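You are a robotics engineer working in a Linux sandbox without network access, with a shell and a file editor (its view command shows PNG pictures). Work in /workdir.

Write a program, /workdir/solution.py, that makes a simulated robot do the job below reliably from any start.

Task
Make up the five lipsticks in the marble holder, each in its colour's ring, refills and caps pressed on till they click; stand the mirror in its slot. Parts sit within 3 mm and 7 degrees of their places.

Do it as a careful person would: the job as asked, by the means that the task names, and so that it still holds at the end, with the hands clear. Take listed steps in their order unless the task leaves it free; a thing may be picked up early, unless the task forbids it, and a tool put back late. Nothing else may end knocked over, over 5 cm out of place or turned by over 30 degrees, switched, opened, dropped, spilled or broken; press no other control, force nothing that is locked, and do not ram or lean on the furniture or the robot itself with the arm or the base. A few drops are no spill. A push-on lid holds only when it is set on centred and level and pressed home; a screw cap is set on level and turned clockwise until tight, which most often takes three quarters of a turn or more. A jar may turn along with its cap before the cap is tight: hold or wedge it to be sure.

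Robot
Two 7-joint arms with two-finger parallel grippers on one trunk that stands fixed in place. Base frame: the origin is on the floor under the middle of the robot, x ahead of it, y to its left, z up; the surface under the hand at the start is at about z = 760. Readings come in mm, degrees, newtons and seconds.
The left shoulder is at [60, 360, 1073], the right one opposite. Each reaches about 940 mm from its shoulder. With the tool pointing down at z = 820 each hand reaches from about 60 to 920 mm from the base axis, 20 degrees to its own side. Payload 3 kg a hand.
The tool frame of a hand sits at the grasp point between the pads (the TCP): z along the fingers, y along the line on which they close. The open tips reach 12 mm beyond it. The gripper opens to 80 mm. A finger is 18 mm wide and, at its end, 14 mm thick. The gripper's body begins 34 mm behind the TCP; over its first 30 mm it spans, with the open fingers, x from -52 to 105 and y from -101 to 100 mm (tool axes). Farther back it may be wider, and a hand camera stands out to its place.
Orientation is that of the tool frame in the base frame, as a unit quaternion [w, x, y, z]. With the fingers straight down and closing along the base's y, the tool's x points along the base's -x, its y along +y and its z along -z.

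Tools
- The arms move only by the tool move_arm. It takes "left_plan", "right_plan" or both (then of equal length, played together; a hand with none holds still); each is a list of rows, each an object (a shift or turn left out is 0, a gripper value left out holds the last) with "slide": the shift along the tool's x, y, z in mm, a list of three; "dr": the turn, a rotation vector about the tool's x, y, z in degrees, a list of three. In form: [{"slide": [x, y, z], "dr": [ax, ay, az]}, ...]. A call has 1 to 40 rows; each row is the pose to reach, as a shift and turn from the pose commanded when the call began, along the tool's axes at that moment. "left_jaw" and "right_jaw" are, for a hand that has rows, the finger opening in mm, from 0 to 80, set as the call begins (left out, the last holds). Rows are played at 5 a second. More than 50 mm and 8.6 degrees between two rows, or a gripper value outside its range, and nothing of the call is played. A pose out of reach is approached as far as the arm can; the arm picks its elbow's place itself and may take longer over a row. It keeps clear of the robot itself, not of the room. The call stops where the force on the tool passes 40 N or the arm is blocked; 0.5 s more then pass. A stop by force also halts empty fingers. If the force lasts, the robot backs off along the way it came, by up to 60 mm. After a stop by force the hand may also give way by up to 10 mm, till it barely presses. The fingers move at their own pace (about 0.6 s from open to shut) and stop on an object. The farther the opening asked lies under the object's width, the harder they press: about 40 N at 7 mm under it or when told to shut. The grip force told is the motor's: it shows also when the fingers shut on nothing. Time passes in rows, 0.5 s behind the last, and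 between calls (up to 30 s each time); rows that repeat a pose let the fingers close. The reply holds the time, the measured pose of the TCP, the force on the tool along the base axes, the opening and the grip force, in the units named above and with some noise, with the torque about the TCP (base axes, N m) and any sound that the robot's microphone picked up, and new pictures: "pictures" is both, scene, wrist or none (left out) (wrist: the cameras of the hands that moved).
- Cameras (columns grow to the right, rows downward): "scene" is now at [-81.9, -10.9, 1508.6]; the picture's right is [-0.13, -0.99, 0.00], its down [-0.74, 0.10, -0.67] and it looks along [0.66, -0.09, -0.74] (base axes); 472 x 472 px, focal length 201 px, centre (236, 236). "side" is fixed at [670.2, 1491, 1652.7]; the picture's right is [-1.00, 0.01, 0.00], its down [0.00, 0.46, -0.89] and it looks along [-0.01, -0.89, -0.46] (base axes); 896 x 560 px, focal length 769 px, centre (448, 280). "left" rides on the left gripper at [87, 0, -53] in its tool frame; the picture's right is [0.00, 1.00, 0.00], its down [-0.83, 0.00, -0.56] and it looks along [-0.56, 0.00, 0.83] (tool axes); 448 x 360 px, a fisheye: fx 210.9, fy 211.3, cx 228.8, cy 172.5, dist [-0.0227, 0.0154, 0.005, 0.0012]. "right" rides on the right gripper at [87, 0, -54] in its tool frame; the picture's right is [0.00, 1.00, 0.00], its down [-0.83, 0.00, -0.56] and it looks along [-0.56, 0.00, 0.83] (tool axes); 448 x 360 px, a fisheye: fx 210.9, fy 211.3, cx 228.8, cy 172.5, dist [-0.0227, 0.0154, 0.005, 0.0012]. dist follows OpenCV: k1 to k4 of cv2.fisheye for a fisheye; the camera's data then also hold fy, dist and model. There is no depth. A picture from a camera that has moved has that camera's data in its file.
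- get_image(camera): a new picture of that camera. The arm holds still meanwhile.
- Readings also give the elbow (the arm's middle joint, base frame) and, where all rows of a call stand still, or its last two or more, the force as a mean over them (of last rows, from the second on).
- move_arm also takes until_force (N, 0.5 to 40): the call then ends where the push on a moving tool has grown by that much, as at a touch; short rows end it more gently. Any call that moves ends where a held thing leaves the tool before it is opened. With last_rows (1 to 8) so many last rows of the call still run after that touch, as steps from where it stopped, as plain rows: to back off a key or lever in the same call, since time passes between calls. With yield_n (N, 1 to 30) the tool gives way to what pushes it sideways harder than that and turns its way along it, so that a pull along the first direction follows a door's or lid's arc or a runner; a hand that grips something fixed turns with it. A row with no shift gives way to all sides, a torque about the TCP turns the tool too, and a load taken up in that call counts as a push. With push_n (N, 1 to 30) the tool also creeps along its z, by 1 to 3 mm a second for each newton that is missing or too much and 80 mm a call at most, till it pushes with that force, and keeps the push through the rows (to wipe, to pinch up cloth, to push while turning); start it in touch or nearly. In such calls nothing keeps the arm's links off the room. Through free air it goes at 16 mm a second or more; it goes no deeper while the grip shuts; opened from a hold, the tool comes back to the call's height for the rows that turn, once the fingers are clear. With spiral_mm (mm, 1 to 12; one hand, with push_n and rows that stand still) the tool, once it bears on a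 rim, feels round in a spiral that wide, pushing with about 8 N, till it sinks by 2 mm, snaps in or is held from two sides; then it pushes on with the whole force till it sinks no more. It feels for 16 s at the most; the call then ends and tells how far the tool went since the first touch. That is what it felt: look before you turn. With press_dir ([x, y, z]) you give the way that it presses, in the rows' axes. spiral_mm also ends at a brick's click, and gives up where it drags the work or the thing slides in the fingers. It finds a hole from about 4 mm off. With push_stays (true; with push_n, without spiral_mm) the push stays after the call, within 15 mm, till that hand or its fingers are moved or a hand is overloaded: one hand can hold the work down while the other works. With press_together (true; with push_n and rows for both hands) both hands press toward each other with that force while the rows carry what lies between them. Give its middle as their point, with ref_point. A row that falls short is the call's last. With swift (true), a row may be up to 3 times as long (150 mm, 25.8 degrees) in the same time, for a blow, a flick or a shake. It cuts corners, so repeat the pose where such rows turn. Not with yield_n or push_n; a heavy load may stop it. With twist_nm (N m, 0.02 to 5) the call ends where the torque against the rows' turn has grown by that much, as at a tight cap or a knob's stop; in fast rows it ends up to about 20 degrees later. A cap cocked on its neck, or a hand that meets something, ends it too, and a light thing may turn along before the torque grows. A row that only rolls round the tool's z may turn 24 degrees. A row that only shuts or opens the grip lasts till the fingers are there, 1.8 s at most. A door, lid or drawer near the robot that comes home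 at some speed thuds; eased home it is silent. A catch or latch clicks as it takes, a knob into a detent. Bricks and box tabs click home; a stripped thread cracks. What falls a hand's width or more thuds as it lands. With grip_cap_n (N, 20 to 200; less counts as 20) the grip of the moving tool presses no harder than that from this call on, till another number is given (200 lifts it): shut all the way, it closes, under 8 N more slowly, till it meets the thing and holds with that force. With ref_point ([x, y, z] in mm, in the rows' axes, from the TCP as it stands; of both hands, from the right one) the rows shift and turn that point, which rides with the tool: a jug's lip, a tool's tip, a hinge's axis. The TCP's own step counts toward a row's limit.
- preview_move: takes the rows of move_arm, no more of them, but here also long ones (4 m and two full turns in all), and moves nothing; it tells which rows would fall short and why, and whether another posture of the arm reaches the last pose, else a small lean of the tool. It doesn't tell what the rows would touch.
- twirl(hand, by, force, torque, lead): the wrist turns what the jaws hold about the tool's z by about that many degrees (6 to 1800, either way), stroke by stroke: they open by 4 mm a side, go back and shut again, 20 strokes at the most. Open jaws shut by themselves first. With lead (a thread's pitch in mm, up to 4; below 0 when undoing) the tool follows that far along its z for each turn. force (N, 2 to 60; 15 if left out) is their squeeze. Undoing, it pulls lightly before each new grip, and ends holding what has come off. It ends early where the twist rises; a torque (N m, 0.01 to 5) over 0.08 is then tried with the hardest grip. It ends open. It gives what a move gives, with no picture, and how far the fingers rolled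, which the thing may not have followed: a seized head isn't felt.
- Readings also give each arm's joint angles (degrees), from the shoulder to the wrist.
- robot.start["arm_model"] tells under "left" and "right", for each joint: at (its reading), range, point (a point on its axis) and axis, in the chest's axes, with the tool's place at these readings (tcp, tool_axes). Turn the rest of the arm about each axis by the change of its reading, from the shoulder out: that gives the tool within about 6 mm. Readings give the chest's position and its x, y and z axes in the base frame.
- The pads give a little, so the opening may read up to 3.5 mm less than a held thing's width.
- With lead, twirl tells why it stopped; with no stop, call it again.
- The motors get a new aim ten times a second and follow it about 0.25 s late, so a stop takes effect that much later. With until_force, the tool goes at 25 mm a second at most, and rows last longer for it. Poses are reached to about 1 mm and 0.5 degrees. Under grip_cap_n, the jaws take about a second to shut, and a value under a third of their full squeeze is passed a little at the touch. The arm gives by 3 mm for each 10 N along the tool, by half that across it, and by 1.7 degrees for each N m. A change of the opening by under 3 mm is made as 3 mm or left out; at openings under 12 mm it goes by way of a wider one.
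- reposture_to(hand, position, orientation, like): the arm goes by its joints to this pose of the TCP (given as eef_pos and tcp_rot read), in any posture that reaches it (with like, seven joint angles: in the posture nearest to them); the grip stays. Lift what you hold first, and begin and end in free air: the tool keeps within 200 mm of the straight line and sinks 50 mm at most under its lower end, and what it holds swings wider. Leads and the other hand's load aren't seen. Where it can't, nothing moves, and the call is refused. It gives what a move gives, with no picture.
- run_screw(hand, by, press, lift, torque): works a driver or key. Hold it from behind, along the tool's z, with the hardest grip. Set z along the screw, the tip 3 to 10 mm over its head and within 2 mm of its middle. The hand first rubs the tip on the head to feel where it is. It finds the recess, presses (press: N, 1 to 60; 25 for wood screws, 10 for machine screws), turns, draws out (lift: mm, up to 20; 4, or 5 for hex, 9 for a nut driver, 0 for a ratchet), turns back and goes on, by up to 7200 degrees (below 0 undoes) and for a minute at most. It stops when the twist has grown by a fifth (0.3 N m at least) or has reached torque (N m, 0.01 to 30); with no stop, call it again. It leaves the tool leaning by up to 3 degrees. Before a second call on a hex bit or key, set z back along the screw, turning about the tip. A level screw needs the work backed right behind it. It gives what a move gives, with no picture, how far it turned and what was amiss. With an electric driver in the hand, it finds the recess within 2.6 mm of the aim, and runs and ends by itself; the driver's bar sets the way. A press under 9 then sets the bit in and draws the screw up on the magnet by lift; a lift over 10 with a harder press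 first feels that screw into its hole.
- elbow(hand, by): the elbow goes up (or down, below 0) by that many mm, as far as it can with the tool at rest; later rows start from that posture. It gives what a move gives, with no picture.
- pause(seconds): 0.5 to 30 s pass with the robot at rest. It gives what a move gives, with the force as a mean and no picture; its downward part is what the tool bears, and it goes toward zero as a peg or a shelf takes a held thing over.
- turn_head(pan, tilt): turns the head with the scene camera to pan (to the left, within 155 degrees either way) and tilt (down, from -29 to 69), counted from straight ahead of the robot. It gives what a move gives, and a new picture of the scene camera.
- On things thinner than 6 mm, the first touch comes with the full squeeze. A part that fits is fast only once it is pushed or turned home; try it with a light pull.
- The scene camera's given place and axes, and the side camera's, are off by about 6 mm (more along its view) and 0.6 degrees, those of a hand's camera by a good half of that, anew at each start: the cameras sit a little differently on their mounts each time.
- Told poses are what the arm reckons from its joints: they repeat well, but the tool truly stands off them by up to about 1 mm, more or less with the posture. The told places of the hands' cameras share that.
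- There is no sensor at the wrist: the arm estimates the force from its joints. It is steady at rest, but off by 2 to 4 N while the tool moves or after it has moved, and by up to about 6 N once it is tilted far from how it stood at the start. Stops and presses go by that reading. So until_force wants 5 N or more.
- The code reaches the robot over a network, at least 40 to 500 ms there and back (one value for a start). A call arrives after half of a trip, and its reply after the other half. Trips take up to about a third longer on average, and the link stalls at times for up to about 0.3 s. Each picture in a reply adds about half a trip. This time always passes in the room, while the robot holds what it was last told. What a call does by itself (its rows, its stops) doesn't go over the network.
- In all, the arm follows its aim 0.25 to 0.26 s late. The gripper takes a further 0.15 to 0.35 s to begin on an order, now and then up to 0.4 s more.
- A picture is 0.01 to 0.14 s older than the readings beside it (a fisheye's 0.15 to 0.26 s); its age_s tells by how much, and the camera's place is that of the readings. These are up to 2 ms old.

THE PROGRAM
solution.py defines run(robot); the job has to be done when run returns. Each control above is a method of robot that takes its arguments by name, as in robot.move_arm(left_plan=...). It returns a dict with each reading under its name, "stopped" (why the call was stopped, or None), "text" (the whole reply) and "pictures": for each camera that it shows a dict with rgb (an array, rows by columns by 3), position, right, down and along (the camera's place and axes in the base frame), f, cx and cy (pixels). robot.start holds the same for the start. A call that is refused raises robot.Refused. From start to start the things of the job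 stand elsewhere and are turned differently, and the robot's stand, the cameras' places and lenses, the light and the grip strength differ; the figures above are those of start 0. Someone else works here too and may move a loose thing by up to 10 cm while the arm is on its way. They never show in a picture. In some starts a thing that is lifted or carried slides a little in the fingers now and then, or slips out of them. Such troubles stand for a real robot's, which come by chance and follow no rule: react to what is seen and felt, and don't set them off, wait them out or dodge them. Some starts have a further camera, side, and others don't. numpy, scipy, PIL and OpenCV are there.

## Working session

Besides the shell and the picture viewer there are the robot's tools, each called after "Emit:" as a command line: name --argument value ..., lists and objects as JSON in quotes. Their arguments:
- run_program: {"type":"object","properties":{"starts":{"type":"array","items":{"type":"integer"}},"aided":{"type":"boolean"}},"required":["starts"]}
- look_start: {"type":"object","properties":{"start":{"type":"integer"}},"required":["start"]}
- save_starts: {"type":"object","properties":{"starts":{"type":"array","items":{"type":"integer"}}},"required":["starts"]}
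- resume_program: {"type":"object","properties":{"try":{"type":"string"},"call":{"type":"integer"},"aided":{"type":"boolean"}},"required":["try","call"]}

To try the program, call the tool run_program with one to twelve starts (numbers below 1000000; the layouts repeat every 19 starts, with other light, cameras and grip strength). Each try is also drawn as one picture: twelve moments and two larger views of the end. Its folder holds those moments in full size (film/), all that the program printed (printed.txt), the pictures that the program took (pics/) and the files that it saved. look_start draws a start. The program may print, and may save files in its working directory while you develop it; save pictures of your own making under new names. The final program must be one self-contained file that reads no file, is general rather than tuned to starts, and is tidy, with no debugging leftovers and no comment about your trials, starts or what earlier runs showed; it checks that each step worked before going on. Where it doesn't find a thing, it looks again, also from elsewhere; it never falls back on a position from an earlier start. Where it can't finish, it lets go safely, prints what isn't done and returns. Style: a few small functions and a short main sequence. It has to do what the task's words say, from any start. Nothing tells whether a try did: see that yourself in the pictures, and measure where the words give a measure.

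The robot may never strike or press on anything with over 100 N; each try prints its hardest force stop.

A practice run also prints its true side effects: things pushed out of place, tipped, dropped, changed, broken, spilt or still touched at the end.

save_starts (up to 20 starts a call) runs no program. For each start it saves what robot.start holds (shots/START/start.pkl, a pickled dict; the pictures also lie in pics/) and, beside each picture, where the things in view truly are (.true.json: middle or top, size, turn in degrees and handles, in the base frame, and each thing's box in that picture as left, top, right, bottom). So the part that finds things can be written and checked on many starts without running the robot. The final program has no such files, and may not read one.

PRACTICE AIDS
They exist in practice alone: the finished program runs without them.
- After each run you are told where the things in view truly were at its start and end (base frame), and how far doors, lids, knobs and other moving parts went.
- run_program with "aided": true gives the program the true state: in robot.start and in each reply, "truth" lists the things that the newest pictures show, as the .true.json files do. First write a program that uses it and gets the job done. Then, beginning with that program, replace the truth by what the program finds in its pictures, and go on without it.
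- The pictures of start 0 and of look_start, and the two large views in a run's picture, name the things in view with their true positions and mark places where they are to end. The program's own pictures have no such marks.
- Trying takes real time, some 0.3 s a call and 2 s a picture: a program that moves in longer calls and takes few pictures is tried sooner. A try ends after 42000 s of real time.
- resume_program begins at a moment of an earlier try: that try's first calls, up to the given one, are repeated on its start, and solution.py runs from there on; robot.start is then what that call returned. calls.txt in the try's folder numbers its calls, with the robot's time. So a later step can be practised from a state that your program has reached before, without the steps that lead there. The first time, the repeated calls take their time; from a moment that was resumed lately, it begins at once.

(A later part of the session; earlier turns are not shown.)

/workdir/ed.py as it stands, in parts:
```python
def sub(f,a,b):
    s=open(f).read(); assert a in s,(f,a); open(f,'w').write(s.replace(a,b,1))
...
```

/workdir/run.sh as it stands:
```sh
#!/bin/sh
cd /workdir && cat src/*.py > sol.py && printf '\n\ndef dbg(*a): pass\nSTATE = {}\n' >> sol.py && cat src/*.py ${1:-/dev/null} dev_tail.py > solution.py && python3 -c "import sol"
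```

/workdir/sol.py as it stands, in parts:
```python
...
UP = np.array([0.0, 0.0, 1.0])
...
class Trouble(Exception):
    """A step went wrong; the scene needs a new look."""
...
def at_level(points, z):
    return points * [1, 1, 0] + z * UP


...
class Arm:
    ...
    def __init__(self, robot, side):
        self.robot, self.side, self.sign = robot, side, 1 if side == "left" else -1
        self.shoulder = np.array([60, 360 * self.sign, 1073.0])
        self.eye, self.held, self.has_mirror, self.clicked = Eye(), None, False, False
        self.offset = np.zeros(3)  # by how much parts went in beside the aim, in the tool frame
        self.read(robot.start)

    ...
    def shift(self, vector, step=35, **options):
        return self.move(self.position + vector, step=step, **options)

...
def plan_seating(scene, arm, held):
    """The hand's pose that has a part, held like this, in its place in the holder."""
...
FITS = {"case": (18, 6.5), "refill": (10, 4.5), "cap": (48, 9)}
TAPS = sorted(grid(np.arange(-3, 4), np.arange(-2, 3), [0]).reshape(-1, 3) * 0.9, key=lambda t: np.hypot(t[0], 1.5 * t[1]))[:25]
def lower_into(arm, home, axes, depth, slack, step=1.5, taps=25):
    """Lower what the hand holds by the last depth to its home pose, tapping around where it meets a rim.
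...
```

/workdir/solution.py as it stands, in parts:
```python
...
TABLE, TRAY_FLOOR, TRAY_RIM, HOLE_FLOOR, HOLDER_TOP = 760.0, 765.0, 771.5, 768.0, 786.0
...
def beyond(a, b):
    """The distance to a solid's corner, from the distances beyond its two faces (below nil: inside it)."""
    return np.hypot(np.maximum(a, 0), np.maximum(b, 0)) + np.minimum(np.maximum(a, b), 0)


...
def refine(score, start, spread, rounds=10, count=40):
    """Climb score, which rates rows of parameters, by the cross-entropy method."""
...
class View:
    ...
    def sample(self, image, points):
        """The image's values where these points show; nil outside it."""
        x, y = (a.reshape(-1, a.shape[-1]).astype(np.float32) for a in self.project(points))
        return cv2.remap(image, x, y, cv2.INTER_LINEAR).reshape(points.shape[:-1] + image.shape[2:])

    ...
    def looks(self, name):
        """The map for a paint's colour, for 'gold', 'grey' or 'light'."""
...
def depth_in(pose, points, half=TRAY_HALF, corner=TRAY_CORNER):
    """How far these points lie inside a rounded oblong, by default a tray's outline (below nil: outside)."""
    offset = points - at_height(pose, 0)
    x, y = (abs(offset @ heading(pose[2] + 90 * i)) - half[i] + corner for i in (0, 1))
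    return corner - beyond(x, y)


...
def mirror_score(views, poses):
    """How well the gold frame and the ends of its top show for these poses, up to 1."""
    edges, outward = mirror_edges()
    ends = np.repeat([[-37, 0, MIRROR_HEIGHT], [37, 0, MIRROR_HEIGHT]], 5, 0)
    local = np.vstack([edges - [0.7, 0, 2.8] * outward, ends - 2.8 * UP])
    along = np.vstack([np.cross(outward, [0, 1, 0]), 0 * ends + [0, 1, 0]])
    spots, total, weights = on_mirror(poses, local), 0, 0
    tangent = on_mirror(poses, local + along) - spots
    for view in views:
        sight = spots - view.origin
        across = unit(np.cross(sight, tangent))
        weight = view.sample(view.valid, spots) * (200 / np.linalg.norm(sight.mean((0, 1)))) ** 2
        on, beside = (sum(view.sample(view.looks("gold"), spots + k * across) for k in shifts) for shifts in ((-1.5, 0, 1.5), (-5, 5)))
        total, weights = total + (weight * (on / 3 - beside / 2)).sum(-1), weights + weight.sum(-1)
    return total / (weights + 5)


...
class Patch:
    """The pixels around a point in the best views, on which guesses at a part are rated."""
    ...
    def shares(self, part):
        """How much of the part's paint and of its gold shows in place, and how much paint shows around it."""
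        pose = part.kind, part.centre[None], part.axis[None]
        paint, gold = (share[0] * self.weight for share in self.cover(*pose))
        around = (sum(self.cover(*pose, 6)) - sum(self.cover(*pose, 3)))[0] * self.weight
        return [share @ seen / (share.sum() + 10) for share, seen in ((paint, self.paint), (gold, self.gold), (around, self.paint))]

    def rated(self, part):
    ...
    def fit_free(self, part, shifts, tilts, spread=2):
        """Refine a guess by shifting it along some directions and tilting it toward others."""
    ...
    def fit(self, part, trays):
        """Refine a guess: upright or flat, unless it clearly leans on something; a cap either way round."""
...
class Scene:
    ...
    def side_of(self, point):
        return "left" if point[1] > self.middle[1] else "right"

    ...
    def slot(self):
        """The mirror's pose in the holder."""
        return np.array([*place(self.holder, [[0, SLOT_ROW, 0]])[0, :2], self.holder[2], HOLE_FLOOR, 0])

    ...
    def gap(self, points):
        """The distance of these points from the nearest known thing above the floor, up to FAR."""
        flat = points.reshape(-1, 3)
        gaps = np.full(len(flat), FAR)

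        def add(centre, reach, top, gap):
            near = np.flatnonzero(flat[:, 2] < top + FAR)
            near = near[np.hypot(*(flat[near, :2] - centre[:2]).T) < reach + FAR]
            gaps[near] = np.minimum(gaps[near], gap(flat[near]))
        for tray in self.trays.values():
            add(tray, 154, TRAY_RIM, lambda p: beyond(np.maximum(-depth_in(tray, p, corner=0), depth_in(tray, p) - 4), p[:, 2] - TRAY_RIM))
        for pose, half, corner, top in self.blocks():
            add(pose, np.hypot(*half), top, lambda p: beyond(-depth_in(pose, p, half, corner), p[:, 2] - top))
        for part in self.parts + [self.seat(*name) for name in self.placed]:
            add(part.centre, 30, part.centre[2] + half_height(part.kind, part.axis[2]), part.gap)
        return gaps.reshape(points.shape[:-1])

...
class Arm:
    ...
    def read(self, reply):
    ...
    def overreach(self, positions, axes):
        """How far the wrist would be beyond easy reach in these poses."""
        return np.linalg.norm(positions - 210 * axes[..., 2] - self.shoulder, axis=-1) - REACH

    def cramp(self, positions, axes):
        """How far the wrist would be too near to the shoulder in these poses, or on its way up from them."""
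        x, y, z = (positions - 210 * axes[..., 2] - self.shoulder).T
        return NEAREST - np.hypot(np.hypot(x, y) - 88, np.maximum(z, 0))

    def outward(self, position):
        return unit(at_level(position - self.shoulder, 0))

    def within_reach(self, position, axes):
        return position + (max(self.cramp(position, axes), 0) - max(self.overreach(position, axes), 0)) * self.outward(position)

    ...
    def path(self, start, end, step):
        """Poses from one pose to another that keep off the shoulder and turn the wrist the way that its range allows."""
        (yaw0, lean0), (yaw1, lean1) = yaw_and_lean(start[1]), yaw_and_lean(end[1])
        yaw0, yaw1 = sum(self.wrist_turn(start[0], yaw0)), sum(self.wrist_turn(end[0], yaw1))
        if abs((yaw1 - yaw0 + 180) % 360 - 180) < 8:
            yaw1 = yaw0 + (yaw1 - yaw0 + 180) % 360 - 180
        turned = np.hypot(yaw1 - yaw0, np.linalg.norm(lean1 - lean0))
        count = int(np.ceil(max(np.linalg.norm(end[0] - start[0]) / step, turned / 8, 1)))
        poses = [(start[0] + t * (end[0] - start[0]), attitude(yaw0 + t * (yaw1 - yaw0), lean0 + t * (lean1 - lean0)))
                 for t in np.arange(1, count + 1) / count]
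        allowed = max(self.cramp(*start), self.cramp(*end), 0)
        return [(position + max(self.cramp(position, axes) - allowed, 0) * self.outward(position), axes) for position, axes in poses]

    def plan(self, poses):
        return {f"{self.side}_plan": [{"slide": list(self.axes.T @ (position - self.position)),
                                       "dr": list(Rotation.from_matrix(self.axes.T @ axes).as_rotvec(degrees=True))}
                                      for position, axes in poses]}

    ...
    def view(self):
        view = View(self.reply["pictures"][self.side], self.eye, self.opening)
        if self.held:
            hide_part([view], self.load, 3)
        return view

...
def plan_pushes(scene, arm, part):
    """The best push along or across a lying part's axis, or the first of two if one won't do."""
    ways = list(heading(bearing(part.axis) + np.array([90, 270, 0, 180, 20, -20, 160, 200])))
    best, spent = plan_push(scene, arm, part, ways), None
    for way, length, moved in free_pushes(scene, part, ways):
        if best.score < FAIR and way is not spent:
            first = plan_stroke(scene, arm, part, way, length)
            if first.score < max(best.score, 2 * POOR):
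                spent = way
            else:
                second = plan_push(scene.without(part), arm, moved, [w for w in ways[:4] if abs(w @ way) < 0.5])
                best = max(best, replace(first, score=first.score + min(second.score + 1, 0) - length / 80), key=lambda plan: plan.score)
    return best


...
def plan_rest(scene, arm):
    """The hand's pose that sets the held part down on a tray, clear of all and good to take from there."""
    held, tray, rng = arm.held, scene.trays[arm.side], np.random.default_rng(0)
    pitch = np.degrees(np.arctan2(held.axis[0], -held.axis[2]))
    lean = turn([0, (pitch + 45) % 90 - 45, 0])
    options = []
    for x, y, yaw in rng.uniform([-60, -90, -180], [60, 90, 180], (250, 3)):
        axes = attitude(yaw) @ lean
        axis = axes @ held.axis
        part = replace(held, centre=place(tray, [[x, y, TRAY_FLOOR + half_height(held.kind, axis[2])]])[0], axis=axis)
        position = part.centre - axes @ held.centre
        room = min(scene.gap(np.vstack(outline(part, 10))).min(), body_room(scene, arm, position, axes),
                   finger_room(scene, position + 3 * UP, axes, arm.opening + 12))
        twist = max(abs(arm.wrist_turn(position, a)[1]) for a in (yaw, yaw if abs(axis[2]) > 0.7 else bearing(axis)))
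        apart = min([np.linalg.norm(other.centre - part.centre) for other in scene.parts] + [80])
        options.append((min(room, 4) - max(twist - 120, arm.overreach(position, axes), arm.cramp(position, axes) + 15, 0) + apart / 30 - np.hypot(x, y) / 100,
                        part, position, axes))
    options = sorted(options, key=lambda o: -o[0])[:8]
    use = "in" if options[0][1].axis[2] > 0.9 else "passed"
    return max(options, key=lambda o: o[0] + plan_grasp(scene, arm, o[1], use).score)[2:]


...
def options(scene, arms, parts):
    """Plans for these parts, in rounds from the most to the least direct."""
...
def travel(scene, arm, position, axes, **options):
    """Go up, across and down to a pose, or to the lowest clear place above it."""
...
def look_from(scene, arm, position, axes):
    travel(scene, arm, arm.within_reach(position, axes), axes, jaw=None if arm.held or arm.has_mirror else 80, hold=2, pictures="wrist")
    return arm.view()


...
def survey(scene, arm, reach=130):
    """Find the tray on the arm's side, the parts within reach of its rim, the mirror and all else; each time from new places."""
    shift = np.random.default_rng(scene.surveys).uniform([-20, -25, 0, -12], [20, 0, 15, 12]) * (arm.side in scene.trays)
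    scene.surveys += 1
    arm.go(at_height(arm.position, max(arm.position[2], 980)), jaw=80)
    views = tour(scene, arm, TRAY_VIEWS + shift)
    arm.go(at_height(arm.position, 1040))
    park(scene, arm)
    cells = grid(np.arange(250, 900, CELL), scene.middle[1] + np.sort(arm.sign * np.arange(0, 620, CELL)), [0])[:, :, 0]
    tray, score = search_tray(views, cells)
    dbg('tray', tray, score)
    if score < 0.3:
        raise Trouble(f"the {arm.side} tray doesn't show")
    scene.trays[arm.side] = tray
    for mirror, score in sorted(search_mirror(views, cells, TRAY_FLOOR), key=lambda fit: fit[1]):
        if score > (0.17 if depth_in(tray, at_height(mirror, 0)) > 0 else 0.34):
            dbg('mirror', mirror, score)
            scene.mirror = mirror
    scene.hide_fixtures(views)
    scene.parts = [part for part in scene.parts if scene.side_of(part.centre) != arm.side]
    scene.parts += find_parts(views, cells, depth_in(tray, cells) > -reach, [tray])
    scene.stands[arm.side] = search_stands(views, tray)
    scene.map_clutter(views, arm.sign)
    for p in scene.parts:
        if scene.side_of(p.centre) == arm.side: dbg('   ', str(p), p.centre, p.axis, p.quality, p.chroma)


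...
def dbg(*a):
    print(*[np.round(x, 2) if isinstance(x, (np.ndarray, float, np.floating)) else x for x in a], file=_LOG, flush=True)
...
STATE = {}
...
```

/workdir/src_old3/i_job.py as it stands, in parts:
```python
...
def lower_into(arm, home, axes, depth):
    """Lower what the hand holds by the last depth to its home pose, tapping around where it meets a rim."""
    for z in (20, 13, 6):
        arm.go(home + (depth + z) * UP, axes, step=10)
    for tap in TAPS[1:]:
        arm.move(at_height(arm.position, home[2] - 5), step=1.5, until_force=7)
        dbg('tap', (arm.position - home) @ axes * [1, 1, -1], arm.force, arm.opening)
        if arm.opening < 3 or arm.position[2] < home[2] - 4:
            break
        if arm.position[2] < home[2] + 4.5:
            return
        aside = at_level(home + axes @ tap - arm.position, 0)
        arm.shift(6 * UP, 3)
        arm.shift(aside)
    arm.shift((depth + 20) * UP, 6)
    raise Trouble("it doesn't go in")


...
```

```bash
cd /workdir && cat src/i_job.py dev_tail.py
```

```text
# ---------------------------------------------------------------- picking and passing

def hover_over(plan):
    return at_height(plan.position - 30 * plan.axes[:, 2], max(plan.position[2] + 85, 875)), plan.axes


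def feel_to(arm, position, slack, step=5):
    """Go on gently to a position; true if the hand comes that near to it before it meets something twice."""
    return any(arm.move(position, step=step, until_force=7) or np.linalg.norm(arm.position - position) < slack for _ in range(2))


def rise(arm, back=0):
    """Draw the hand back along its fingers, then straight up."""
    if back:
        arm.shift(-back * arm.axes[:, 2], 8)
    arm.move(at_height(arm.position, max(arm.position[2], TRANSIT)), step=20)


def holds(arm, part, slack=1.5):
    return arm.grips(2 * part.radius - 3.2, 2 * part.radius + slack)


def check_load(arm):
    if not holds(arm, arm.held, 40):
        raise Trouble(f"the {arm.held} slipped")


def reach_down(arm, position, axes, opening, way=-UP):
    """Bring the fingers down to a pose, for the last stretch along a way, or back off where they meet something."""
    near = position - 22 * way
    arm.go(at_height(near, arm.position[2]), axes, step=12, hold=1, jaw=opening)
    if not (feel_to(arm, near, 1) and feel_to(arm, position, 3, 2.5)):
        rise(arm, 8)
        raise Trouble("the fingers met something")


def accept(scene, plan):
    """Refuse a tight plan, since a new look may show a better one; with each refusal a tighter one will do."""
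    if plan.score < max(POOR - 2 * scene.refusals, WORST):
        scene.refusals += 1
        raise Trouble(f"there is no room for the fingers at the {plan.part}")


def approach(scene, plan):
    """Look closely at the part, plan anew for where it really is and bring the fingers there."""
    arm, part, before = plan.arm, plan.part, copy.copy(plan.part)
    if not sight_part(scene, look_twice(scene, arm, *hover_over(plan)), part) and len(scene.tries_at(part)) < 2:
        scene.tried.append((part.centre, plan.axes))
        raise Trouble(f"the {part} isn't where it was")
    if plan.use == "pushed":
        plan = replace(plan, position=plan.position + part.centre - before.centre)
        plan.score = min(plan.score, -np.linalg.norm(part.centre - before.centre))
    else:
        plan = plan_grasp(scene, arm, part, plan.use, plan if part.axis @ before.axis > 0 else None)
    dbg('grasp', plan.row, plan.score, plan.position, *yaw_and_lean(plan.axes), plan.opening)
    scene.tried.append((part.centre, plan.axes))
    accept(scene, plan)
    if angle_between(arm.axes, plan.axes) > 5:
        travel(scene, arm, *hover_over(plan))
    if not arm.reaches((plan.position, plan.axes)):
        raise Trouble(f"the {part} can't be reached that way")
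    reach_down(arm, plan.position, plan.axes, plan.opening, -UP if plan.use == "pushed" else plan.axes[:, 2])
    return plan


def pick(scene, plan):
    """Take a part and lift it."""
    arm, part, plan = plan.arm, plan.part, approach(scene, plan)
    arm.set_jaw(0)
    if not holds(arm, part, 40 if plan.use == "moved" else 1.5):
        arm.set_jaw(plan.opening)
        rise(arm, 22)
        raise Trouble(f"the fingers missed the {part}")
    arm.held = arm.centred(part)
    scene.parts.remove(part)
    scene.refusals = 0
    rise(arm, 22)
    check_load(arm)


def push(scene, plan):
    """Push a lying part to where it can be grasped."""
    arm, plan = plan.arm, approach(scene, plan)
    feel_to(arm, arm.position + plan.stroke, 0, 2.5)
    arm.shift(-3 * unit(plan.stroke), 3)
    rise(arm)
    survey(scene, arm)


def sight_load(giver, taker, part):
    """The part in the giver's fingers as the taker's camera sees it from two sides."""
    spot, lean = part.point(part.length + 45), lean_of(-part.axis)
    views = [taker.look(spot, attitude(yaw, lean), 80) for yaw in (-90 * taker.sign, 0)]
    for view, finger in itertools.product(views, np.split(in_base(*giver.pose, fingers(giver.opening - 2)), 2)):
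        hide(view, finger)
    found = Patch(views, part.colour, part.centre, 1.0, least=0).fit_free(part, np.eye(3), np.cross([giver.axes[:, 1]], part.axis))
    dbg('in giver', (found.centre - part.centre) @ giver.axes, (found.axis - part.axis) @ giver.axes, found.quality)
    note('giver', giver)
    if found.quality < 0.25:
        raise Trouble(f"the {part} doesn't show in the fingers")
    giver.held = found.carried(giver.pose, TOOL)
    return found


def pass_over(scene, giver, taker):
    """Hand a part that is held by its lower end to the other hand, which takes it along its axis."""
    lean = np.degrees(np.arccos(-giver.held.axis[2])) / 2
    spot = at_height(scene.middle * [1, 0.5, 1], 880 + 101 * np.sin(np.radians(lean)) - 35 * np.cos(np.radians(lean)))
    travel(scene, giver, spot, attitude(90 * taker.sign, (0, taker.sign * lean)))
    check_load(giver)
    part = giver.load
    travel(scene, taker, part.point(part.length + 110), attitude(-90 * taker.sign, lean_of(-part.axis)))
    part = sight_load(giver, taker, part)
    pad_top = ((in_base(*giver.pose, PAD) - part.point(0)) @ part.axis).max()
    tips = max(GRIPS[part.kind][2], pad_top + 1.5)
    if tips > GRIPS[part.kind][1] - 4:
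        raise Trouble(f"the {part} sits too deep in the fingers")
    pitch = reaching_pitch(scene, taker, part)
    position = part.point(tips + 12 + 9 * np.sin(np.radians(pitch)))
    axes = attitude(0, lean_of(-part.axis)) @ turn([0, pitch, 0])
    taker.go(position + 45 * part.axis, axes, step=12, hold=1, jaw=2 * part.radius + 9)
    taker.move(position + 30 * part.axis, axes, step=8)
    arrived = feel_to(taker, position, 2, 4)
    if arrived:
        taker.set_jaw(0)
    if not (arrived and holds(taker, part)):
        taker.set_jaw(2 * part.radius + 9)
        taker.shift(70 * part.axis, 10)
        raise Trouble(f"the {taker.side} hand didn't get the {part}")
    taker.held, giver.held = taker.centred(part), None
    giver.set_jaw(2 * part.radius + 16)
    giver.shift(-70 * giver.axes[:, 2], 15)
    park(scene, giver)


def put_down(scene, arm):
    """Set the held part down at a clear place on a tray."""
    position, axes = plan_rest(scene, arm)
    travel(scene, arm, at_height(position, TRANSIT), axes)
    arm.go(position + 55 * UP, axes, step=12)
    if feel_to(arm, position + 6 * UP, 1):
        arm.move(position - 3 * UP, step=1, until_force=7)
    scene.parts.append(arm.load)
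    arm.set_jaw(arm.opening + 10)
    arm.held = None
    rise(arm, 22)


# ---------------------------------------------------------------- fitting

# How far above its place each part first meets something, and how near to its place it has to get before it is pressed.
FITS = {"case": (18, 6.5), "refill": (10, 4.5), "cap": (48, 9)}
TAPS = sorted(grid(np.arange(-3, 4), np.arange(-2, 3), [0]).reshape(-1, 3) * 0.9, key=lambda t: np.hypot(t[0], 1.5 * t[1]))[:25]


def lower_into(arm, home, axes, depth, slack, step=1.5, taps=25):
    """Lower what the hand holds by the last depth to its home pose, tapping around where it meets a rim.

    Gives the tap at which it went in, or None.
    """
    for z in (20, 13, 6):
        arm.go(home + (depth + z) * UP, axes, step=10)
    for tap, then in zip(TAPS[:taps], TAPS[1:]):
        arm.move(at_height(arm.position, home[2] - slack - 2), step=step, until_force=7)
        dbg('tap', (arm.position - home) @ axes * [1, 1, -1], arm.force, arm.opening, arm.offset)
        if not arm.clicked and (not arm.grips(2.5, 80) or arm.position[2] < home[2] - slack - 1):
            break
        if arm.clicked or arm.position[2] < home[2] + slack:
            return tap
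        aside = at_level(home + axes @ then - arm.position, 0)
        arm.shift(6 * UP, 3)
        arm.shift(aside)
    arm.shift((depth + 20) * UP, 6)
    return None


def press(arm):
    """Press down in steps until a click is heard, the force gets large or the fingers slide."""
    start, pressed = arm.position[2], 0
    while not arm.clicked and arm.force[2] < 30 and arm.position[2] > start - 4 and pressed < 20:
        arm.shift(-2.5 * UP, 1.5, hold=2)
        pressed += 2.5
    dbg('pressed', pressed, arm.position[2] - start, arm.force, arm.clicked)
    arm.shift(max(pressed - start + arm.position[2], 0) * UP, 4)


def press_from_above(arm, seat):
    """Press a cap home by its top, or a refill by its sleeve's shoulder, with the fingertips."""
    top, opening = (28, 13.5) if seat.kind == "refill" else (seat.length, 0)
    arm.shift((seat.point(top)[2] + 18 - arm.position[2]) * UP, 6)
    arm.set_jaw(opening)
    arm.shift(-10 * UP, 1.5, until_force=7)
    press(arm)


def press_home(scene, arm, seat):
    """Press the part that the hand holds in its place till it clicks, let go of it and see that it stays."""
    if seat.kind != "case":
        press(arm)
    arm.set_jaw(arm.opening + 9)
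    arm.held = None
    if seat.kind != "case" and not arm.clicked:
        press_from_above(arm, seat)
    name = seat.kind, seat.colour
    scene.clicked += [name] * arm.clicked
    scene.placed += [name] * (name not in scene.placed)
    rise(arm)
    dbg('seated', str(seat), arm.clicked)
    if name not in read_holder(scene, arm):
        raise Trouble(f"the {seat} doesn't show in the holder")


def insert(scene, arm):
    """Put the held part into its place in the holder."""
    held = arm.held
    arm.lift_elbow()
    aim_at_holder(scene, arm, lambda: plan_seating(scene, arm, held))
    check_load(arm)
    sight_held(arm)
    arm.clicked = False
    home, axes = plan_seating(scene, arm, held)
    tap = lower_into(arm, home + axes @ arm.offset, axes, *FITS[held.kind])
    if tap is None:
        raise Trouble(f"the {held} doesn't go in")
    arm.offset = (arm.offset + 0.6 * tap).clip(-1.5, 1.5)
    press_home(scene, arm, scene.seat(held.kind, held.colour))


def press_again(scene, arms, kind, colour):
    """Take hold of a part that stands in its place without having clicked, and press it home."""
    arm = free_arm(scene, arms, scene.seat(kind, colour).centre)
    held = Part(kind, colour, (GRIPS[kind][2] + 12 - PROFILES[kind][-1][1] / 2) * UP, -UP)
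    reach_down(arm, *aim_at_holder(scene, arm, lambda: plan_seating(scene, arm, held)), 2 * held.radius + 9)
    arm.clicked = False
    arm.set_jaw(0)
    press_home(scene, arm, scene.seat(kind, colour))
    if not arm.clicked:
        raise Trouble(f"the {held} doesn't click")


def take_mirror(arm, mirror):
    reach_down(arm, *mirror_grasp(arm, mirror), 20)
    arm.set_jaw(0)
    if not arm.grips(2.5, 7):
        arm.set_jaw(20)
        raise Trouble("the fingers missed the mirror")
    arm.has_mirror = True
    arm.shift(25 * UP, 4)


def steady_mirror(arm):
    """Leave the mirror so little play that it can't tip, let it settle and draw the fingers off it."""
    arm.set_jaw(9)
    arm.move(hold=6)
    arm.shift(30 * UP, 3)
    rise(arm)


def set_mirror(arm, slot, rim):
    """Lower the mirror into a slot whose rim is at that height and let go of it. True if it went in."""
    home, axes = mirror_grasp(arm, slot)
    depth = rim - slot[3]
    # A press on the rim beside the slot squares the mirror in the fingers and tells how low it hangs.
    beside = home + depth * UP + 6.3 * heading(slot[2] + 90)
    arm.go(beside + 26 * UP, axes, step=10, hold=1)
    if arm.move(beside - 14 * UP, step=1.5, until_force=22) or not arm.grips(2.5, 7):
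        rise(arm)
        raise Trouble("the mirror doesn't meet the slot's rim")
    drop, arm.clicked = arm.position[2] - rim, False
    arm.shift(6 * UP, 3, hold=2, pictures="wrist")
    home = at_height(home - sight_held_mirror(arm, drop) * axes[:, 0], slot[3] + drop)
    if lower_into(arm, home, axes, depth, 3, step=0.75, taps=13) is None:
        return False
    arm.has_mirror = False
    steady_mirror(arm)
    return True


def insert_mirror(scene, arm):
    """Put the held mirror into its slot in the holder."""
    for _ in range(3):
        aim_at_holder(scene, arm, lambda: mirror_grasp(arm, scene.slot()))
        if set_mirror(arm, scene.slot(), HOLDER_TOP):
            scene.mirror = scene.slot()
            return
    raise Trouble("the mirror doesn't go in")


def return_mirror(scene, arm):
    """Put the held mirror back where it was taken from."""
    position, axes = mirror_grasp(arm, scene.mirror)
    travel(scene, arm, at_height(position, TRANSIT), axes)
    if not set_mirror(arm, scene.mirror, HOLDER_TOP if scene.in_holder(scene.mirror) else MIRROR_STAND_TOP):
        raise Trouble("the mirror doesn't go back")


# ---------------------------------------------------------------- the job

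ATTEMPTS, MOVES = 10, 20  # for each step of the job, and for each attempt at a kind of part


def free_arm(scene, arms, point):
    """The arm on a point's side, with the other one out of its way."""
    for arm in arms.values():
        if arm.side != scene.side_of(point) or arm.twisted:
            park(scene, arm)
    return arms[scene.side_of(point)]


def get_ready(scene, arms):
    """Calibrate both cameras and find everything."""
    for arm in arms.values():
        spot = np.array([480, 330 * arm.sign, HIGH])
        arm.go(at_height(arm.position, HIGH))
        arm.go(spot, attitude(0))
        arm.untwist(spot, attitude(0))
    for arm, other in itertools.permutations(arms.values()):
        arm.eye.mount = np.zeros(6)
        find_holder(scene, arm)
        scene.middle = scene.holder
        park(scene, other)
        calibrate_eye(scene, arm)
        survey(scene, arm)


def fit_next(scene, arms, kind):
    """Bring one part of a kind into the holder, or to where it is easier to take."""
    plan = choose(scene, arms, kind)
    dbg('==', str(plan.part), plan.use, plan.arm.side, plan.score, plan.stroke)
    snapshot(scene, arms)
    accept(scene, plan)
    arm = free_arm(scene, arms, plan.part.centre)
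    if plan.use == "pushed":
        return push(scene, plan)
    pick(scene, plan)
    if plan.use == "moved":
        put_down(scene, arm)
    elif plan.use == "passed":
        taker = arms["left" if arm.side == "right" else "right"]
        pass_over(scene, arm, taker)
        insert(scene, taker)
    else:
        insert(scene, arm)


def fit_all(scene, arms, kind):
    """Fit the parts of one kind that are still to go in."""
    for _ in range(MOVES):
        if scene.due(kind):
            fit_next(scene, arms, kind)
    for colour in scene.unclicked(kind):
        press_again(scene, arms, kind, colour)


def stand_mirror(scene, arms):
    """Bring the mirror into its slot, anew where it sits crooked, and nudge it upright where it leans."""
    if scene.mirror is None:
        raise Trouble("the mirror doesn't show")
    dbg('== mirror')
    snapshot(scene, arms)
    arm = free_arm(scene, arms, scene.mirror)
    for _ in range(6):
        mirror = sight_mirror(scene, arm)
        if mirror[4] or not scene.in_holder(mirror):
            take_mirror(arm, mirror)
            insert_mirror(scene, arm)
            continue
        position, axes = aim_at_holder(scene, arm, lambda: mirror_grasp(arm, scene.slot()))
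        scene.mirror_placed = abs(at_height(mirror - scene.slot(), 0) @ axes[:, 1]) < 2
        if scene.mirror_placed:
            return
        reach_down(arm, position + 8 * UP, axes, 27)
        steady_mirror(arm)
    raise Trouble("the mirror doesn't show upright in its slot")


def clear_hands(scene, arms):
    """Set down what the hands hold and take them out of the way."""
    for arm in sorted(arms.values(), key=lambda arm: bool(arm.held or arm.has_mirror)):
        rise(arm)
        if arm.position[2] < TRANSIT - 10:
            arm.shift(80 * arm.outward(arm.position) + 40 * UP, 10)
            arm.reposture(at_height(arm.position, HIGH), attitude(-90 * arm.sign))
        if arm.held and holds(arm, arm.held, 40):
            put_down(scene, arm)
        if arm.has_mirror and arm.grips(2.5, 7):
            return_mirror(scene, arm)
        arm.held, arm.has_mirror = None, False
        park(scene, arm)


def recover(scene, arms, reach):
    """Empty both hands and look at everything anew."""
    clear_hands(scene, arms)
    known = [(kind, colour) for top, colour in scene.clicked for kind in ("case", top)]
    for arm in arms.values():
        known += read_holder(scene, arm)
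        park(scene, arm)
    scene.placed = list(dict.fromkeys(known))
    for arm in arms.values():
        survey(scene, arm, reach)


def persist(step, scene, arms, *details, look_anew=True):
    """Do a step of the job; after each trouble look at everything anew, farther around, and go on with it."""
    for attempt in range(ATTEMPTS):
        try:
            if attempt and look_anew:
                recover(scene, arms, min(160 + 40 * attempt, 320))
            step(scene, arms, *details)
            return True
        except Trouble as trouble:
            dbg('TROUBLE', trouble)
            print(f"Trouble: {trouble}.")
    return False


def report(scene):
    undone = [f"the {colour} {kind} isn't in" for kind in PROFILES for colour in COLOURS if (kind, colour) not in scene.placed]
    undone += [f"the {colour} {kind} didn't click" for kind in PROFILES for colour in scene.unclicked(kind)]
    undone += ["the mirror isn't in its slot"] * (not scene.mirror_placed)
    print("Not done: " + "; ".join(undone) + "." if undone else "The five lipsticks are made up and the mirror stands in its slot.")


def run(robot):
    scene, arms = Scene(), {side: Arm(robot, side) for side in ("left", "right")}
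    if persist(get_ready, scene, arms, look_anew=False):
        for kind in PROFILES:
            persist(fit_all, scene, arms, kind)
        persist(stand_mirror, scene, arms)
        persist(clear_hands, scene, arms, look_anew=False)
    report(scene)


# ---- development only
import pickle as _pickle, time as _time, traceback as _tb
np.set_printoptions(suppress=True, linewidth=200)
_LOG = open('log.txt', 'w')
def dbg(*a):
    print(*[np.round(x, 2) if isinstance(x, (np.ndarray, float, np.floating)) else x for x in a], file=_LOG, flush=True)
class _Spy:
    def __init__(s, robot): s._r = robot; s.start = robot.start; s.Refused = robot.Refused; s.n = 0; s.pics = []
    def __getattr__(s, name):
        def call(**k):
            r = getattr(s._r, name)(**k); s.n += 1
            extra = [l for l in r['text'].split('\n') if l and not l.startswith(('left_', 'right_', 'chest', 'head', 'clock', 'left joints', 'right joints', 'pictures', 'stops so'))]
            o = {a: v for a, v in k.items() if 'plan' not in a and a != 'pictures'}
            line = [f'  #{s.n}', name if name != 'move_arm' else '', f"t{r.get('clock')}"]
            for side in ('left', 'right'):
                if (side + '_plan' in k or k.get('hand') == side) and side + '_eef_pos' in r:
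                    line += [side[0], len(k.get(side + '_plan', [])), r[side + '_eef_pos'], 'F', r[side + '_contact_force'], 'w', r[side + '_opening'], r[side + '_finger_force'], 'q', np.round(r[side + '_joint angles']).astype(int)]
            for side, p in (r.get('pictures') or {}).items():
                s.pics.append(dict(p, side=side, call=s.n, opening=r.get(side + '_opening'), tcp=r.get(side + '_eef_pos'), rot=r.get(side + '_tcp_rot'))); line.append(f'pic{len(s.pics)-1}')
            dbg(*line, o or '', *[e.replace('the force on the tool changed by as much as was asked; the commanded pose now lies on the row', 'touch')[:160] for e in extra])
            return r
        return call
def snapshot(scene, arms):
    d = {k: v for k, v in vars(scene).items() if k != 'clutter'}
    d['parts'] = [dict(vars(p)) for p in scene.parts]; d['heights'] = scene.heights.astype(np.float16)
    d['placed'] = list(scene.placed); d['clicked'] = list(scene.clicked); d['stands'] = dict(scene.stands); d['tried'] = list(scene.tried); d['trays'] = dict(scene.trays)
    STATE.setdefault('scenes', []).append(d); dbg('snapshot', len(STATE['scenes']) - 1)
    for a in arms.values(): STATE[a.side] = (a.eye.mount, a.eye.white)
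def note(tag, arm, **more):
    STATE.setdefault('notes', []).append(dict(more, tag=tag, side=arm.side, pic=len(arm.robot.pics) - 1, pose=arm.pose, opening=arm.opening, held=arm.held and dict(vars(arm.held))))
_run = run
STATE = {}
def run(robot):
    spy = _Spy(robot); t = _time.process_time()
    try: _run(spy)
    except Exception:
        dbg(_tb.format_exc()); print('CRASH', _tb.format_exc().splitlines()[-1])
    finally:
        dbg('cpu', _time.process_time() - t)
        _pickle.dump(dict(pics=spy.pics, state=STATE), open('dump.pkl', 'wb'))
```

```bash
cd /workdir && cp -r src src_old6 && cat ed.py && python3 - <<'EOF'
from ed import *
sub(F, """        self.offset = np.zeros(3)  # by how much parts went in beside the aim, in the tool frame
""", "")
sub(J, '''    """Lower what the hand holds by the last depth to its home pose, tapping around where it meets a rim.

    Gives the tap at which it went in, or None.
    """
''', '''    """Lower what the hand holds by the last depth to its home pose, tapping around where it meets a rim. True if it went in."""
''')
sub(J, "    for tap, then in zip(TAPS[:taps], TAPS[1:]):\n", "    for tap in TAPS[1:taps + 1]:\n")
sub(J, "arm.force, arm.opening, arm.offset)", "arm.force, arm.opening)")
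sub(J, "            return tap\n        aside = at_level(home + axes @ then - arm.position, 0)", "            return True\n        aside = at_level(home + axes @ tap - arm.position, 0)")
sub(J, "    arm.shift((depth + 20) * UP, 6)\n    return None", "    arm.shift((depth + 20) * UP, 6)\n    return False")
sub(J, """    home, axes = plan_seating(scene, arm, held)
    tap = lower_into(arm, home + axes @ arm.offset, axes, *FITS[held.kind])
    if tap is None:
        raise Trouble(f"the {held} doesn't go in")
    arm.offset = (arm.offset + 0.6 * tap).clip(-1.5, 1.5)
""", """    if not lower_into(arm, *plan_seating(scene, arm, held), *FITS[held.kind]):
        raise Trouble(f"the {held} doesn't go in")
""")
sub(J, "    if lower_into(arm, home, axes, depth, 3, step=0.75, taps=13) is None:", "    if not lower_into(arm, home, axes, depth, 3, step=0.75, taps=13):")
EOF
cat t_taps2.py; grep -n "offset" src/*.py | head -30
```

```text
def sub(f,a,b):
    s=open(f).read(); assert a in s,(f,a); open(f,'w').write(s.replace(a,b,1))
def between(f,a,b,new):
    s=open(f).read(); i=s.index(a); j=s.index(b,i) if b else len(s); open(f,'w').write(s[:i]+new+s[j:])
A,B,C,D,S,F,G,H,J=['/workdir/src/'+n+'.py' for n in 'a_base b_view c_holder d_things e_scene f_arm g_plan h_survey i_job'.split()]
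import glob,re,sys,numpy as np
from sol import TAPS
def vec(s): return np.array([float(x) for x in s.split()])
R=[]
for f in sorted(glob.glob('runs/02[0236789]_start*/log.txt')+glob.glob('runs/03*_start*/log.txt')):
    T=[]; prev=''; cur=None
    for l in open(f):
        if l.startswith('=='): cur=l.split()
        if l.startswith('tap'):
            b=re.findall(r'\[([^\]]*)\]',l); T.append((vec(b[0]),vec(b[2]) if len(b)>2 else np.zeros(3))); side=prev.split()[2]
        if l.startswith(('seated','TROUBLE','hang')):
            if T and len(cur)>3: R.append((f[5:16],cur[2],cur[3],side,len(T),T[0][1],T[-1][0],l.startswith('seated')))
            T=[]
        prev=l
for run in sorted({r[0][:3] for r in R}):
    for k in ('case','refill','cap'):
        n=np.array([r[4] for r in R if r[0][:3]==run and r[1]==k]); print(run,k,len(n),'first %.2f mean %.1f >8: %d'%((n==1).mean(),n.mean(),(n>8).sum()),end=' | ')
    print()
M=[r for r in R if r[0][:3]>='023']
for name,sel in (('no offset',lambda r:not r[5].any()),('offset',lambda r:r[5].any())):
    n=np.array([r[4] for r in M if sel(r)]); print(name,len(n),(n==1).mean().round(2),n.mean().round(2))
for r in M:
    if r[4]>1 and r[5].any(): print(r[:5],r[5][:2],'tap',TAPS[r[4]-1][:2],r[7])
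for k in ('case','refill','cap'):
    for s in 'lr':
        x=np.array([TAPS[r[4]-1][:2]+r[5][:2] for r in R if r[1]==k and r[3]==s and r[4]>1 and r[7]]); 
        if len(x): print(k,s,len(x),x.mean(0).round(2),x.std(0).round(2))
src/d_things.py:12:    offset = points - at_height(pose, 0)
src/d_things.py:13:    x, y = (abs(offset @ heading(pose[2] + 90 * i)) - half[i] + corner for i in (0, 1))
src/d_things.py:176:        offset = points - self.point(0)
src/d_things.py:177:        along = offset @ self.axis
src/d_things.py:178:        side = np.sqrt(np.maximum((offset * offset).sum(-1) - along * along, 0))
src/d_things.py:289:        offsets = np.vstack([level * np.tile(shifts, 18)[:, None],
src/d_things.py:291:        centres = at_height(seed, floor_at(trays, seed)) + offsets + half_height(kind, axes[:, 2])[:, None] * UP
src/g_plan.py:72:    """Tool poses for rows of: spin about the part's axis, pitch from along it, height on it, offset across it, skew."""
src/g_plan.py:140:    pitch, offset = {"in": ((-24, 24), 0.5), "passed": ((-160, -88), 14), "moved": ((-180, 180), 14)}[use]
src/g_plan.py:142:    rows = free * np.random.default_rng(0).uniform([0, pitch[0], -5, -offset, -95, 1.5],
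src/g_plan.py:143:                                                   [360, pitch[1], part.length + 5, offset, 95, 5], (120000, 6))
src/g_plan.py:149:    row, best = max((refine(score, start, [5, 4, 2, min(offset, 1.5), 5, 0.7], 10, 20) for start in starts), key=lambda fit: fit[1])
```

```bash
cd /workdir; ls runs | tail -20; df -h /workdir | tail -1; free -g
```

```text
022_start42
022_start43
022_start49
022_start51
023_start39
023_start40
023_start41
023_start46
023_start50
023_start52
023_start70
024_start39
025_start39
026_start57
026_start58
026_start61
026_start62
026_start63
026_start69
026_start71
/dev/vda        252G  8.8G   73G  11% /
               total        used        free      shared  buff/cache   available
Mem:               3           0           3           0           0           3
Swap:              0           0           0
```

```bash
cd /workdir && python3 - <<'EOF'
from ed import *
sub(H, """    for p in scene.parts:
        if scene.side_of(p.centre) == arm.side: dbg('   ', str(p), p.centre, p.axis, p.quality, p.chroma)
""", """    dbg(*[f'\\n    {p} {p.centre.round(1)} {p.axis.round(2)} {p.quality:.2f} {p.chroma.round(2)}' for p in scene.parts if scene.side_of(p.centre) == arm.side])
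""")
EOF
cat > final.py <<'EOF'
"""Build the final solution.py from src (no dev lines)."""
import glob,re,ast,sys
text=''.join(open(f).read() for f in sorted(glob.glob('/workdir/src/*.py')))
lines=[l for l in text.split('\n') if not re.match(r'\s*(dbg|snapshot|note)\(',l)]
out='\n'.join(lines)
assert not re.search(r'\b(dbg|snapshot|note|STATE)\b',out)
tree=ast.parse(out)
names=[n.id for n in ast.walk(tree) if isinstance(n,ast.Name) and isinstance(n.ctx,ast.Load)]+[n.attr for n in ast.walk(tree) if isinstance(n,ast.Attribute) and isinstance(n.ctx,ast.Load)]
for n in ast.walk(tree):
    if isinstance(n,(ast.FunctionDef,ast.ClassDef)) and n.name not in names and not n.name.startswith('__') and n.name!='run': print('unused def',n.name)
    if isinstance(n,ast.FunctionDef):
        loads={m.id for m in ast.walk(n) if isinstance(m,ast.Name) and isinstance(m.ctx,ast.Load)}
        for m in ast.walk(n):
            if isinstance(m,ast.Name) and isinstance(m.ctx,ast.Store) and m.id not in loads and m.id!='_': print('unused var',n.name,m.id)
            if isinstance(m,ast.arg) and m.arg not in loads and m.arg!='self': print('unused arg',n.name,m.arg)
    if isinstance(n,ast.Attribute) and isinstance(n.ctx,ast.Store) and n.attr not in names: print('unused attr',n.attr)
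for n in tree.body:
    if isinstance(n,ast.Assign):
        for m in ast.walk(n):
            if isinstance(m,ast.Name) and isinstance(m.ctx,ast.Store) and m.id not in names: print('unused const',m.id)
    if isinstance(n,(ast.Import,ast.ImportFrom)):
        for a in n.names:
            if (a.asname or a.name) not in names: print('unused import',a.name)
for i,l in enumerate(lines):
    if len(l)>130: print('long',i+1,len(l),l.strip()[:60])
open(sys.argv[1] if len(sys.argv)>1 else '/workdir/solution.py','w').write(out); print(len(lines),'lines')
EOF
python3 final.py /tmp/final_try.py
```

```text
long 408 135 on, beside = (sum(view.sample(view.looks("gold"), spots + k 
long 548 132 return [share @ seen / (share.sum() + 10) for share, seen in
long 812 139 add(tray, 154, TRAY_RIM, lambda p: beyond(np.maximum(-depth_
long 950 133 return [(position + max(self.cramp(position, axes) - allowed
long 1152 132 row, best = max((refine(score, start, [5, 4, 2, min(offset, 
long 1261 137 best = max(best, replace(first, score=first.score + min(seco
long 1299 158 options.append((min(room, 4) - max(twist - 120, arm.overreac
long 1374 136 travel(scene, arm, arm.within_reach(position, axes), axes, j
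long 1624 131 found = Patch(views, part.colour, part.centre, 1.0, least=0)
long 1934 132 print("Not done: " + "; ".join(undone) + "." if undone else 
1945 lines
```

```bash
cd /workdir && python3 - <<'EOF'
from ed import *
sub(D, """        on, beside = (sum(view.sample(view.looks("gold"), spots + k * across) for k in shifts) for shifts in ((-1.5, 0, 1.5), (-5, 5)))
""", """        on, beside = (sum(view.sample(view.looks("gold"), spots + k * across) for k in shifts)
                      for shifts in ((-1.5, 0, 1.5), (-5, 5)))
""")
sub(D, """        return [share @ seen / (share.sum() + 10) for share, seen in ((paint, self.paint), (gold, self.gold), (around, self.paint))]
""", """        return [share @ seen / (share.sum() + 10)
                for share, seen in ((paint, self.paint), (gold, self.gold), (around, self.paint))]
""")
sub(S, """            add(tray, 154, TRAY_RIM, lambda p: beyond(np.maximum(-depth_in(tray, p, corner=0), depth_in(tray, p) - 4), p[:, 2] - TRAY_RIM))
""", """            add(tray, 154, TRAY_RIM,
                lambda p: beyond(np.maximum(-depth_in(tray, p, corner=0), depth_in(tray, p) - 4), p[:, 2] - TRAY_RIM))
""")
sub(F, """        return [(position + max(self.cramp(position, axes) - allowed, 0) * self.outward(position), axes) for position, axes in poses]
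""", """        return [(position + max(self.cramp(position, axes) - allowed, 0) * self.outward(position), axes)
                for position, axes in poses]
""")
sub(G, """    row, best = max((refine(score, start, [5, 4, 2, min(offset, 1.5), 5, 0.7], 10, 20) for start in starts), key=lambda fit: fit[1])
""", """    spread = [5, 4, 2, min(offset, 1.5), 5, 0.7]
    row, best = max((refine(score, start, spread, 10, 20) for start in starts), key=lambda fit: fit[1])
""")
sub(G, """                best = max(best, replace(first, score=first.score + min(second.score + 1, 0) - length / 80), key=lambda plan: plan.score)
""", """                both = replace(first, score=first.score + min(second.score + 1, 0) - length / 80)
                best = max(best, both, key=lambda plan: plan.score)
""")
sub(G, """        options.append((min(room, 4) - max(twist - 120, arm.overreach(position, axes), arm.cramp(position, axes) + 15, 0) + apart / 30 - np.hypot(x, y) / 100,
                        part, position, axes))
""", """        strain = max(twist - 120, arm.overreach(position, axes), arm.cramp(position, axes) + 15, 0)
        options.append((min(room, 4) - strain + apart / 30 - np.hypot(x, y) / 100, part, position, axes))
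""")
sub(H, """    travel(scene, arm, arm.within_reach(position, axes), axes, jaw=None if arm.held or arm.has_mirror else 80, hold=2, pictures="wrist")
""", """    jaw = None if arm.held or arm.has_mirror else 80
    travel(scene, arm, arm.within_reach(position, axes), axes, jaw=jaw, hold=2, pictures="wrist")
""")
sub(J, """    found = Patch(views, part.colour, part.centre, 1.0, least=0).fit_free(part, np.eye(3), np.cross([giver.axes[:, 1]], part.axis))
""", """    patch = Patch(views, part.colour, part.centre, 1.0, least=0)
    found = patch.fit_free(part, np.eye(3), np.cross([giver.axes[:, 1]], part.axis))
""")
sub(J, """    print("Not done: " + "; ".join(undone) + "." if undone else "The five lipsticks are made up and the mirror stands in its slot.")
""", """    print(f"Not done: {'; '.join(undone)}." if undone else "The five lipsticks are made up and the mirror is in its slot.")
""")
EOF
./run.sh && python3 final.py && python3 -c "import solution" && awk 'length>120' solution.py | wc -l && cp solution.py final_v1.py
```

```text
1953 lines
30
```

```bash
cd /workdir && ./run.sh && tail -3 solution.py
```

```text
    finally:
        dbg('cpu', _time.process_time() - t)
        _pickle.dump(dict(pics=spy.pics, state=STATE), open('dump.pkl', 'wb'))
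```

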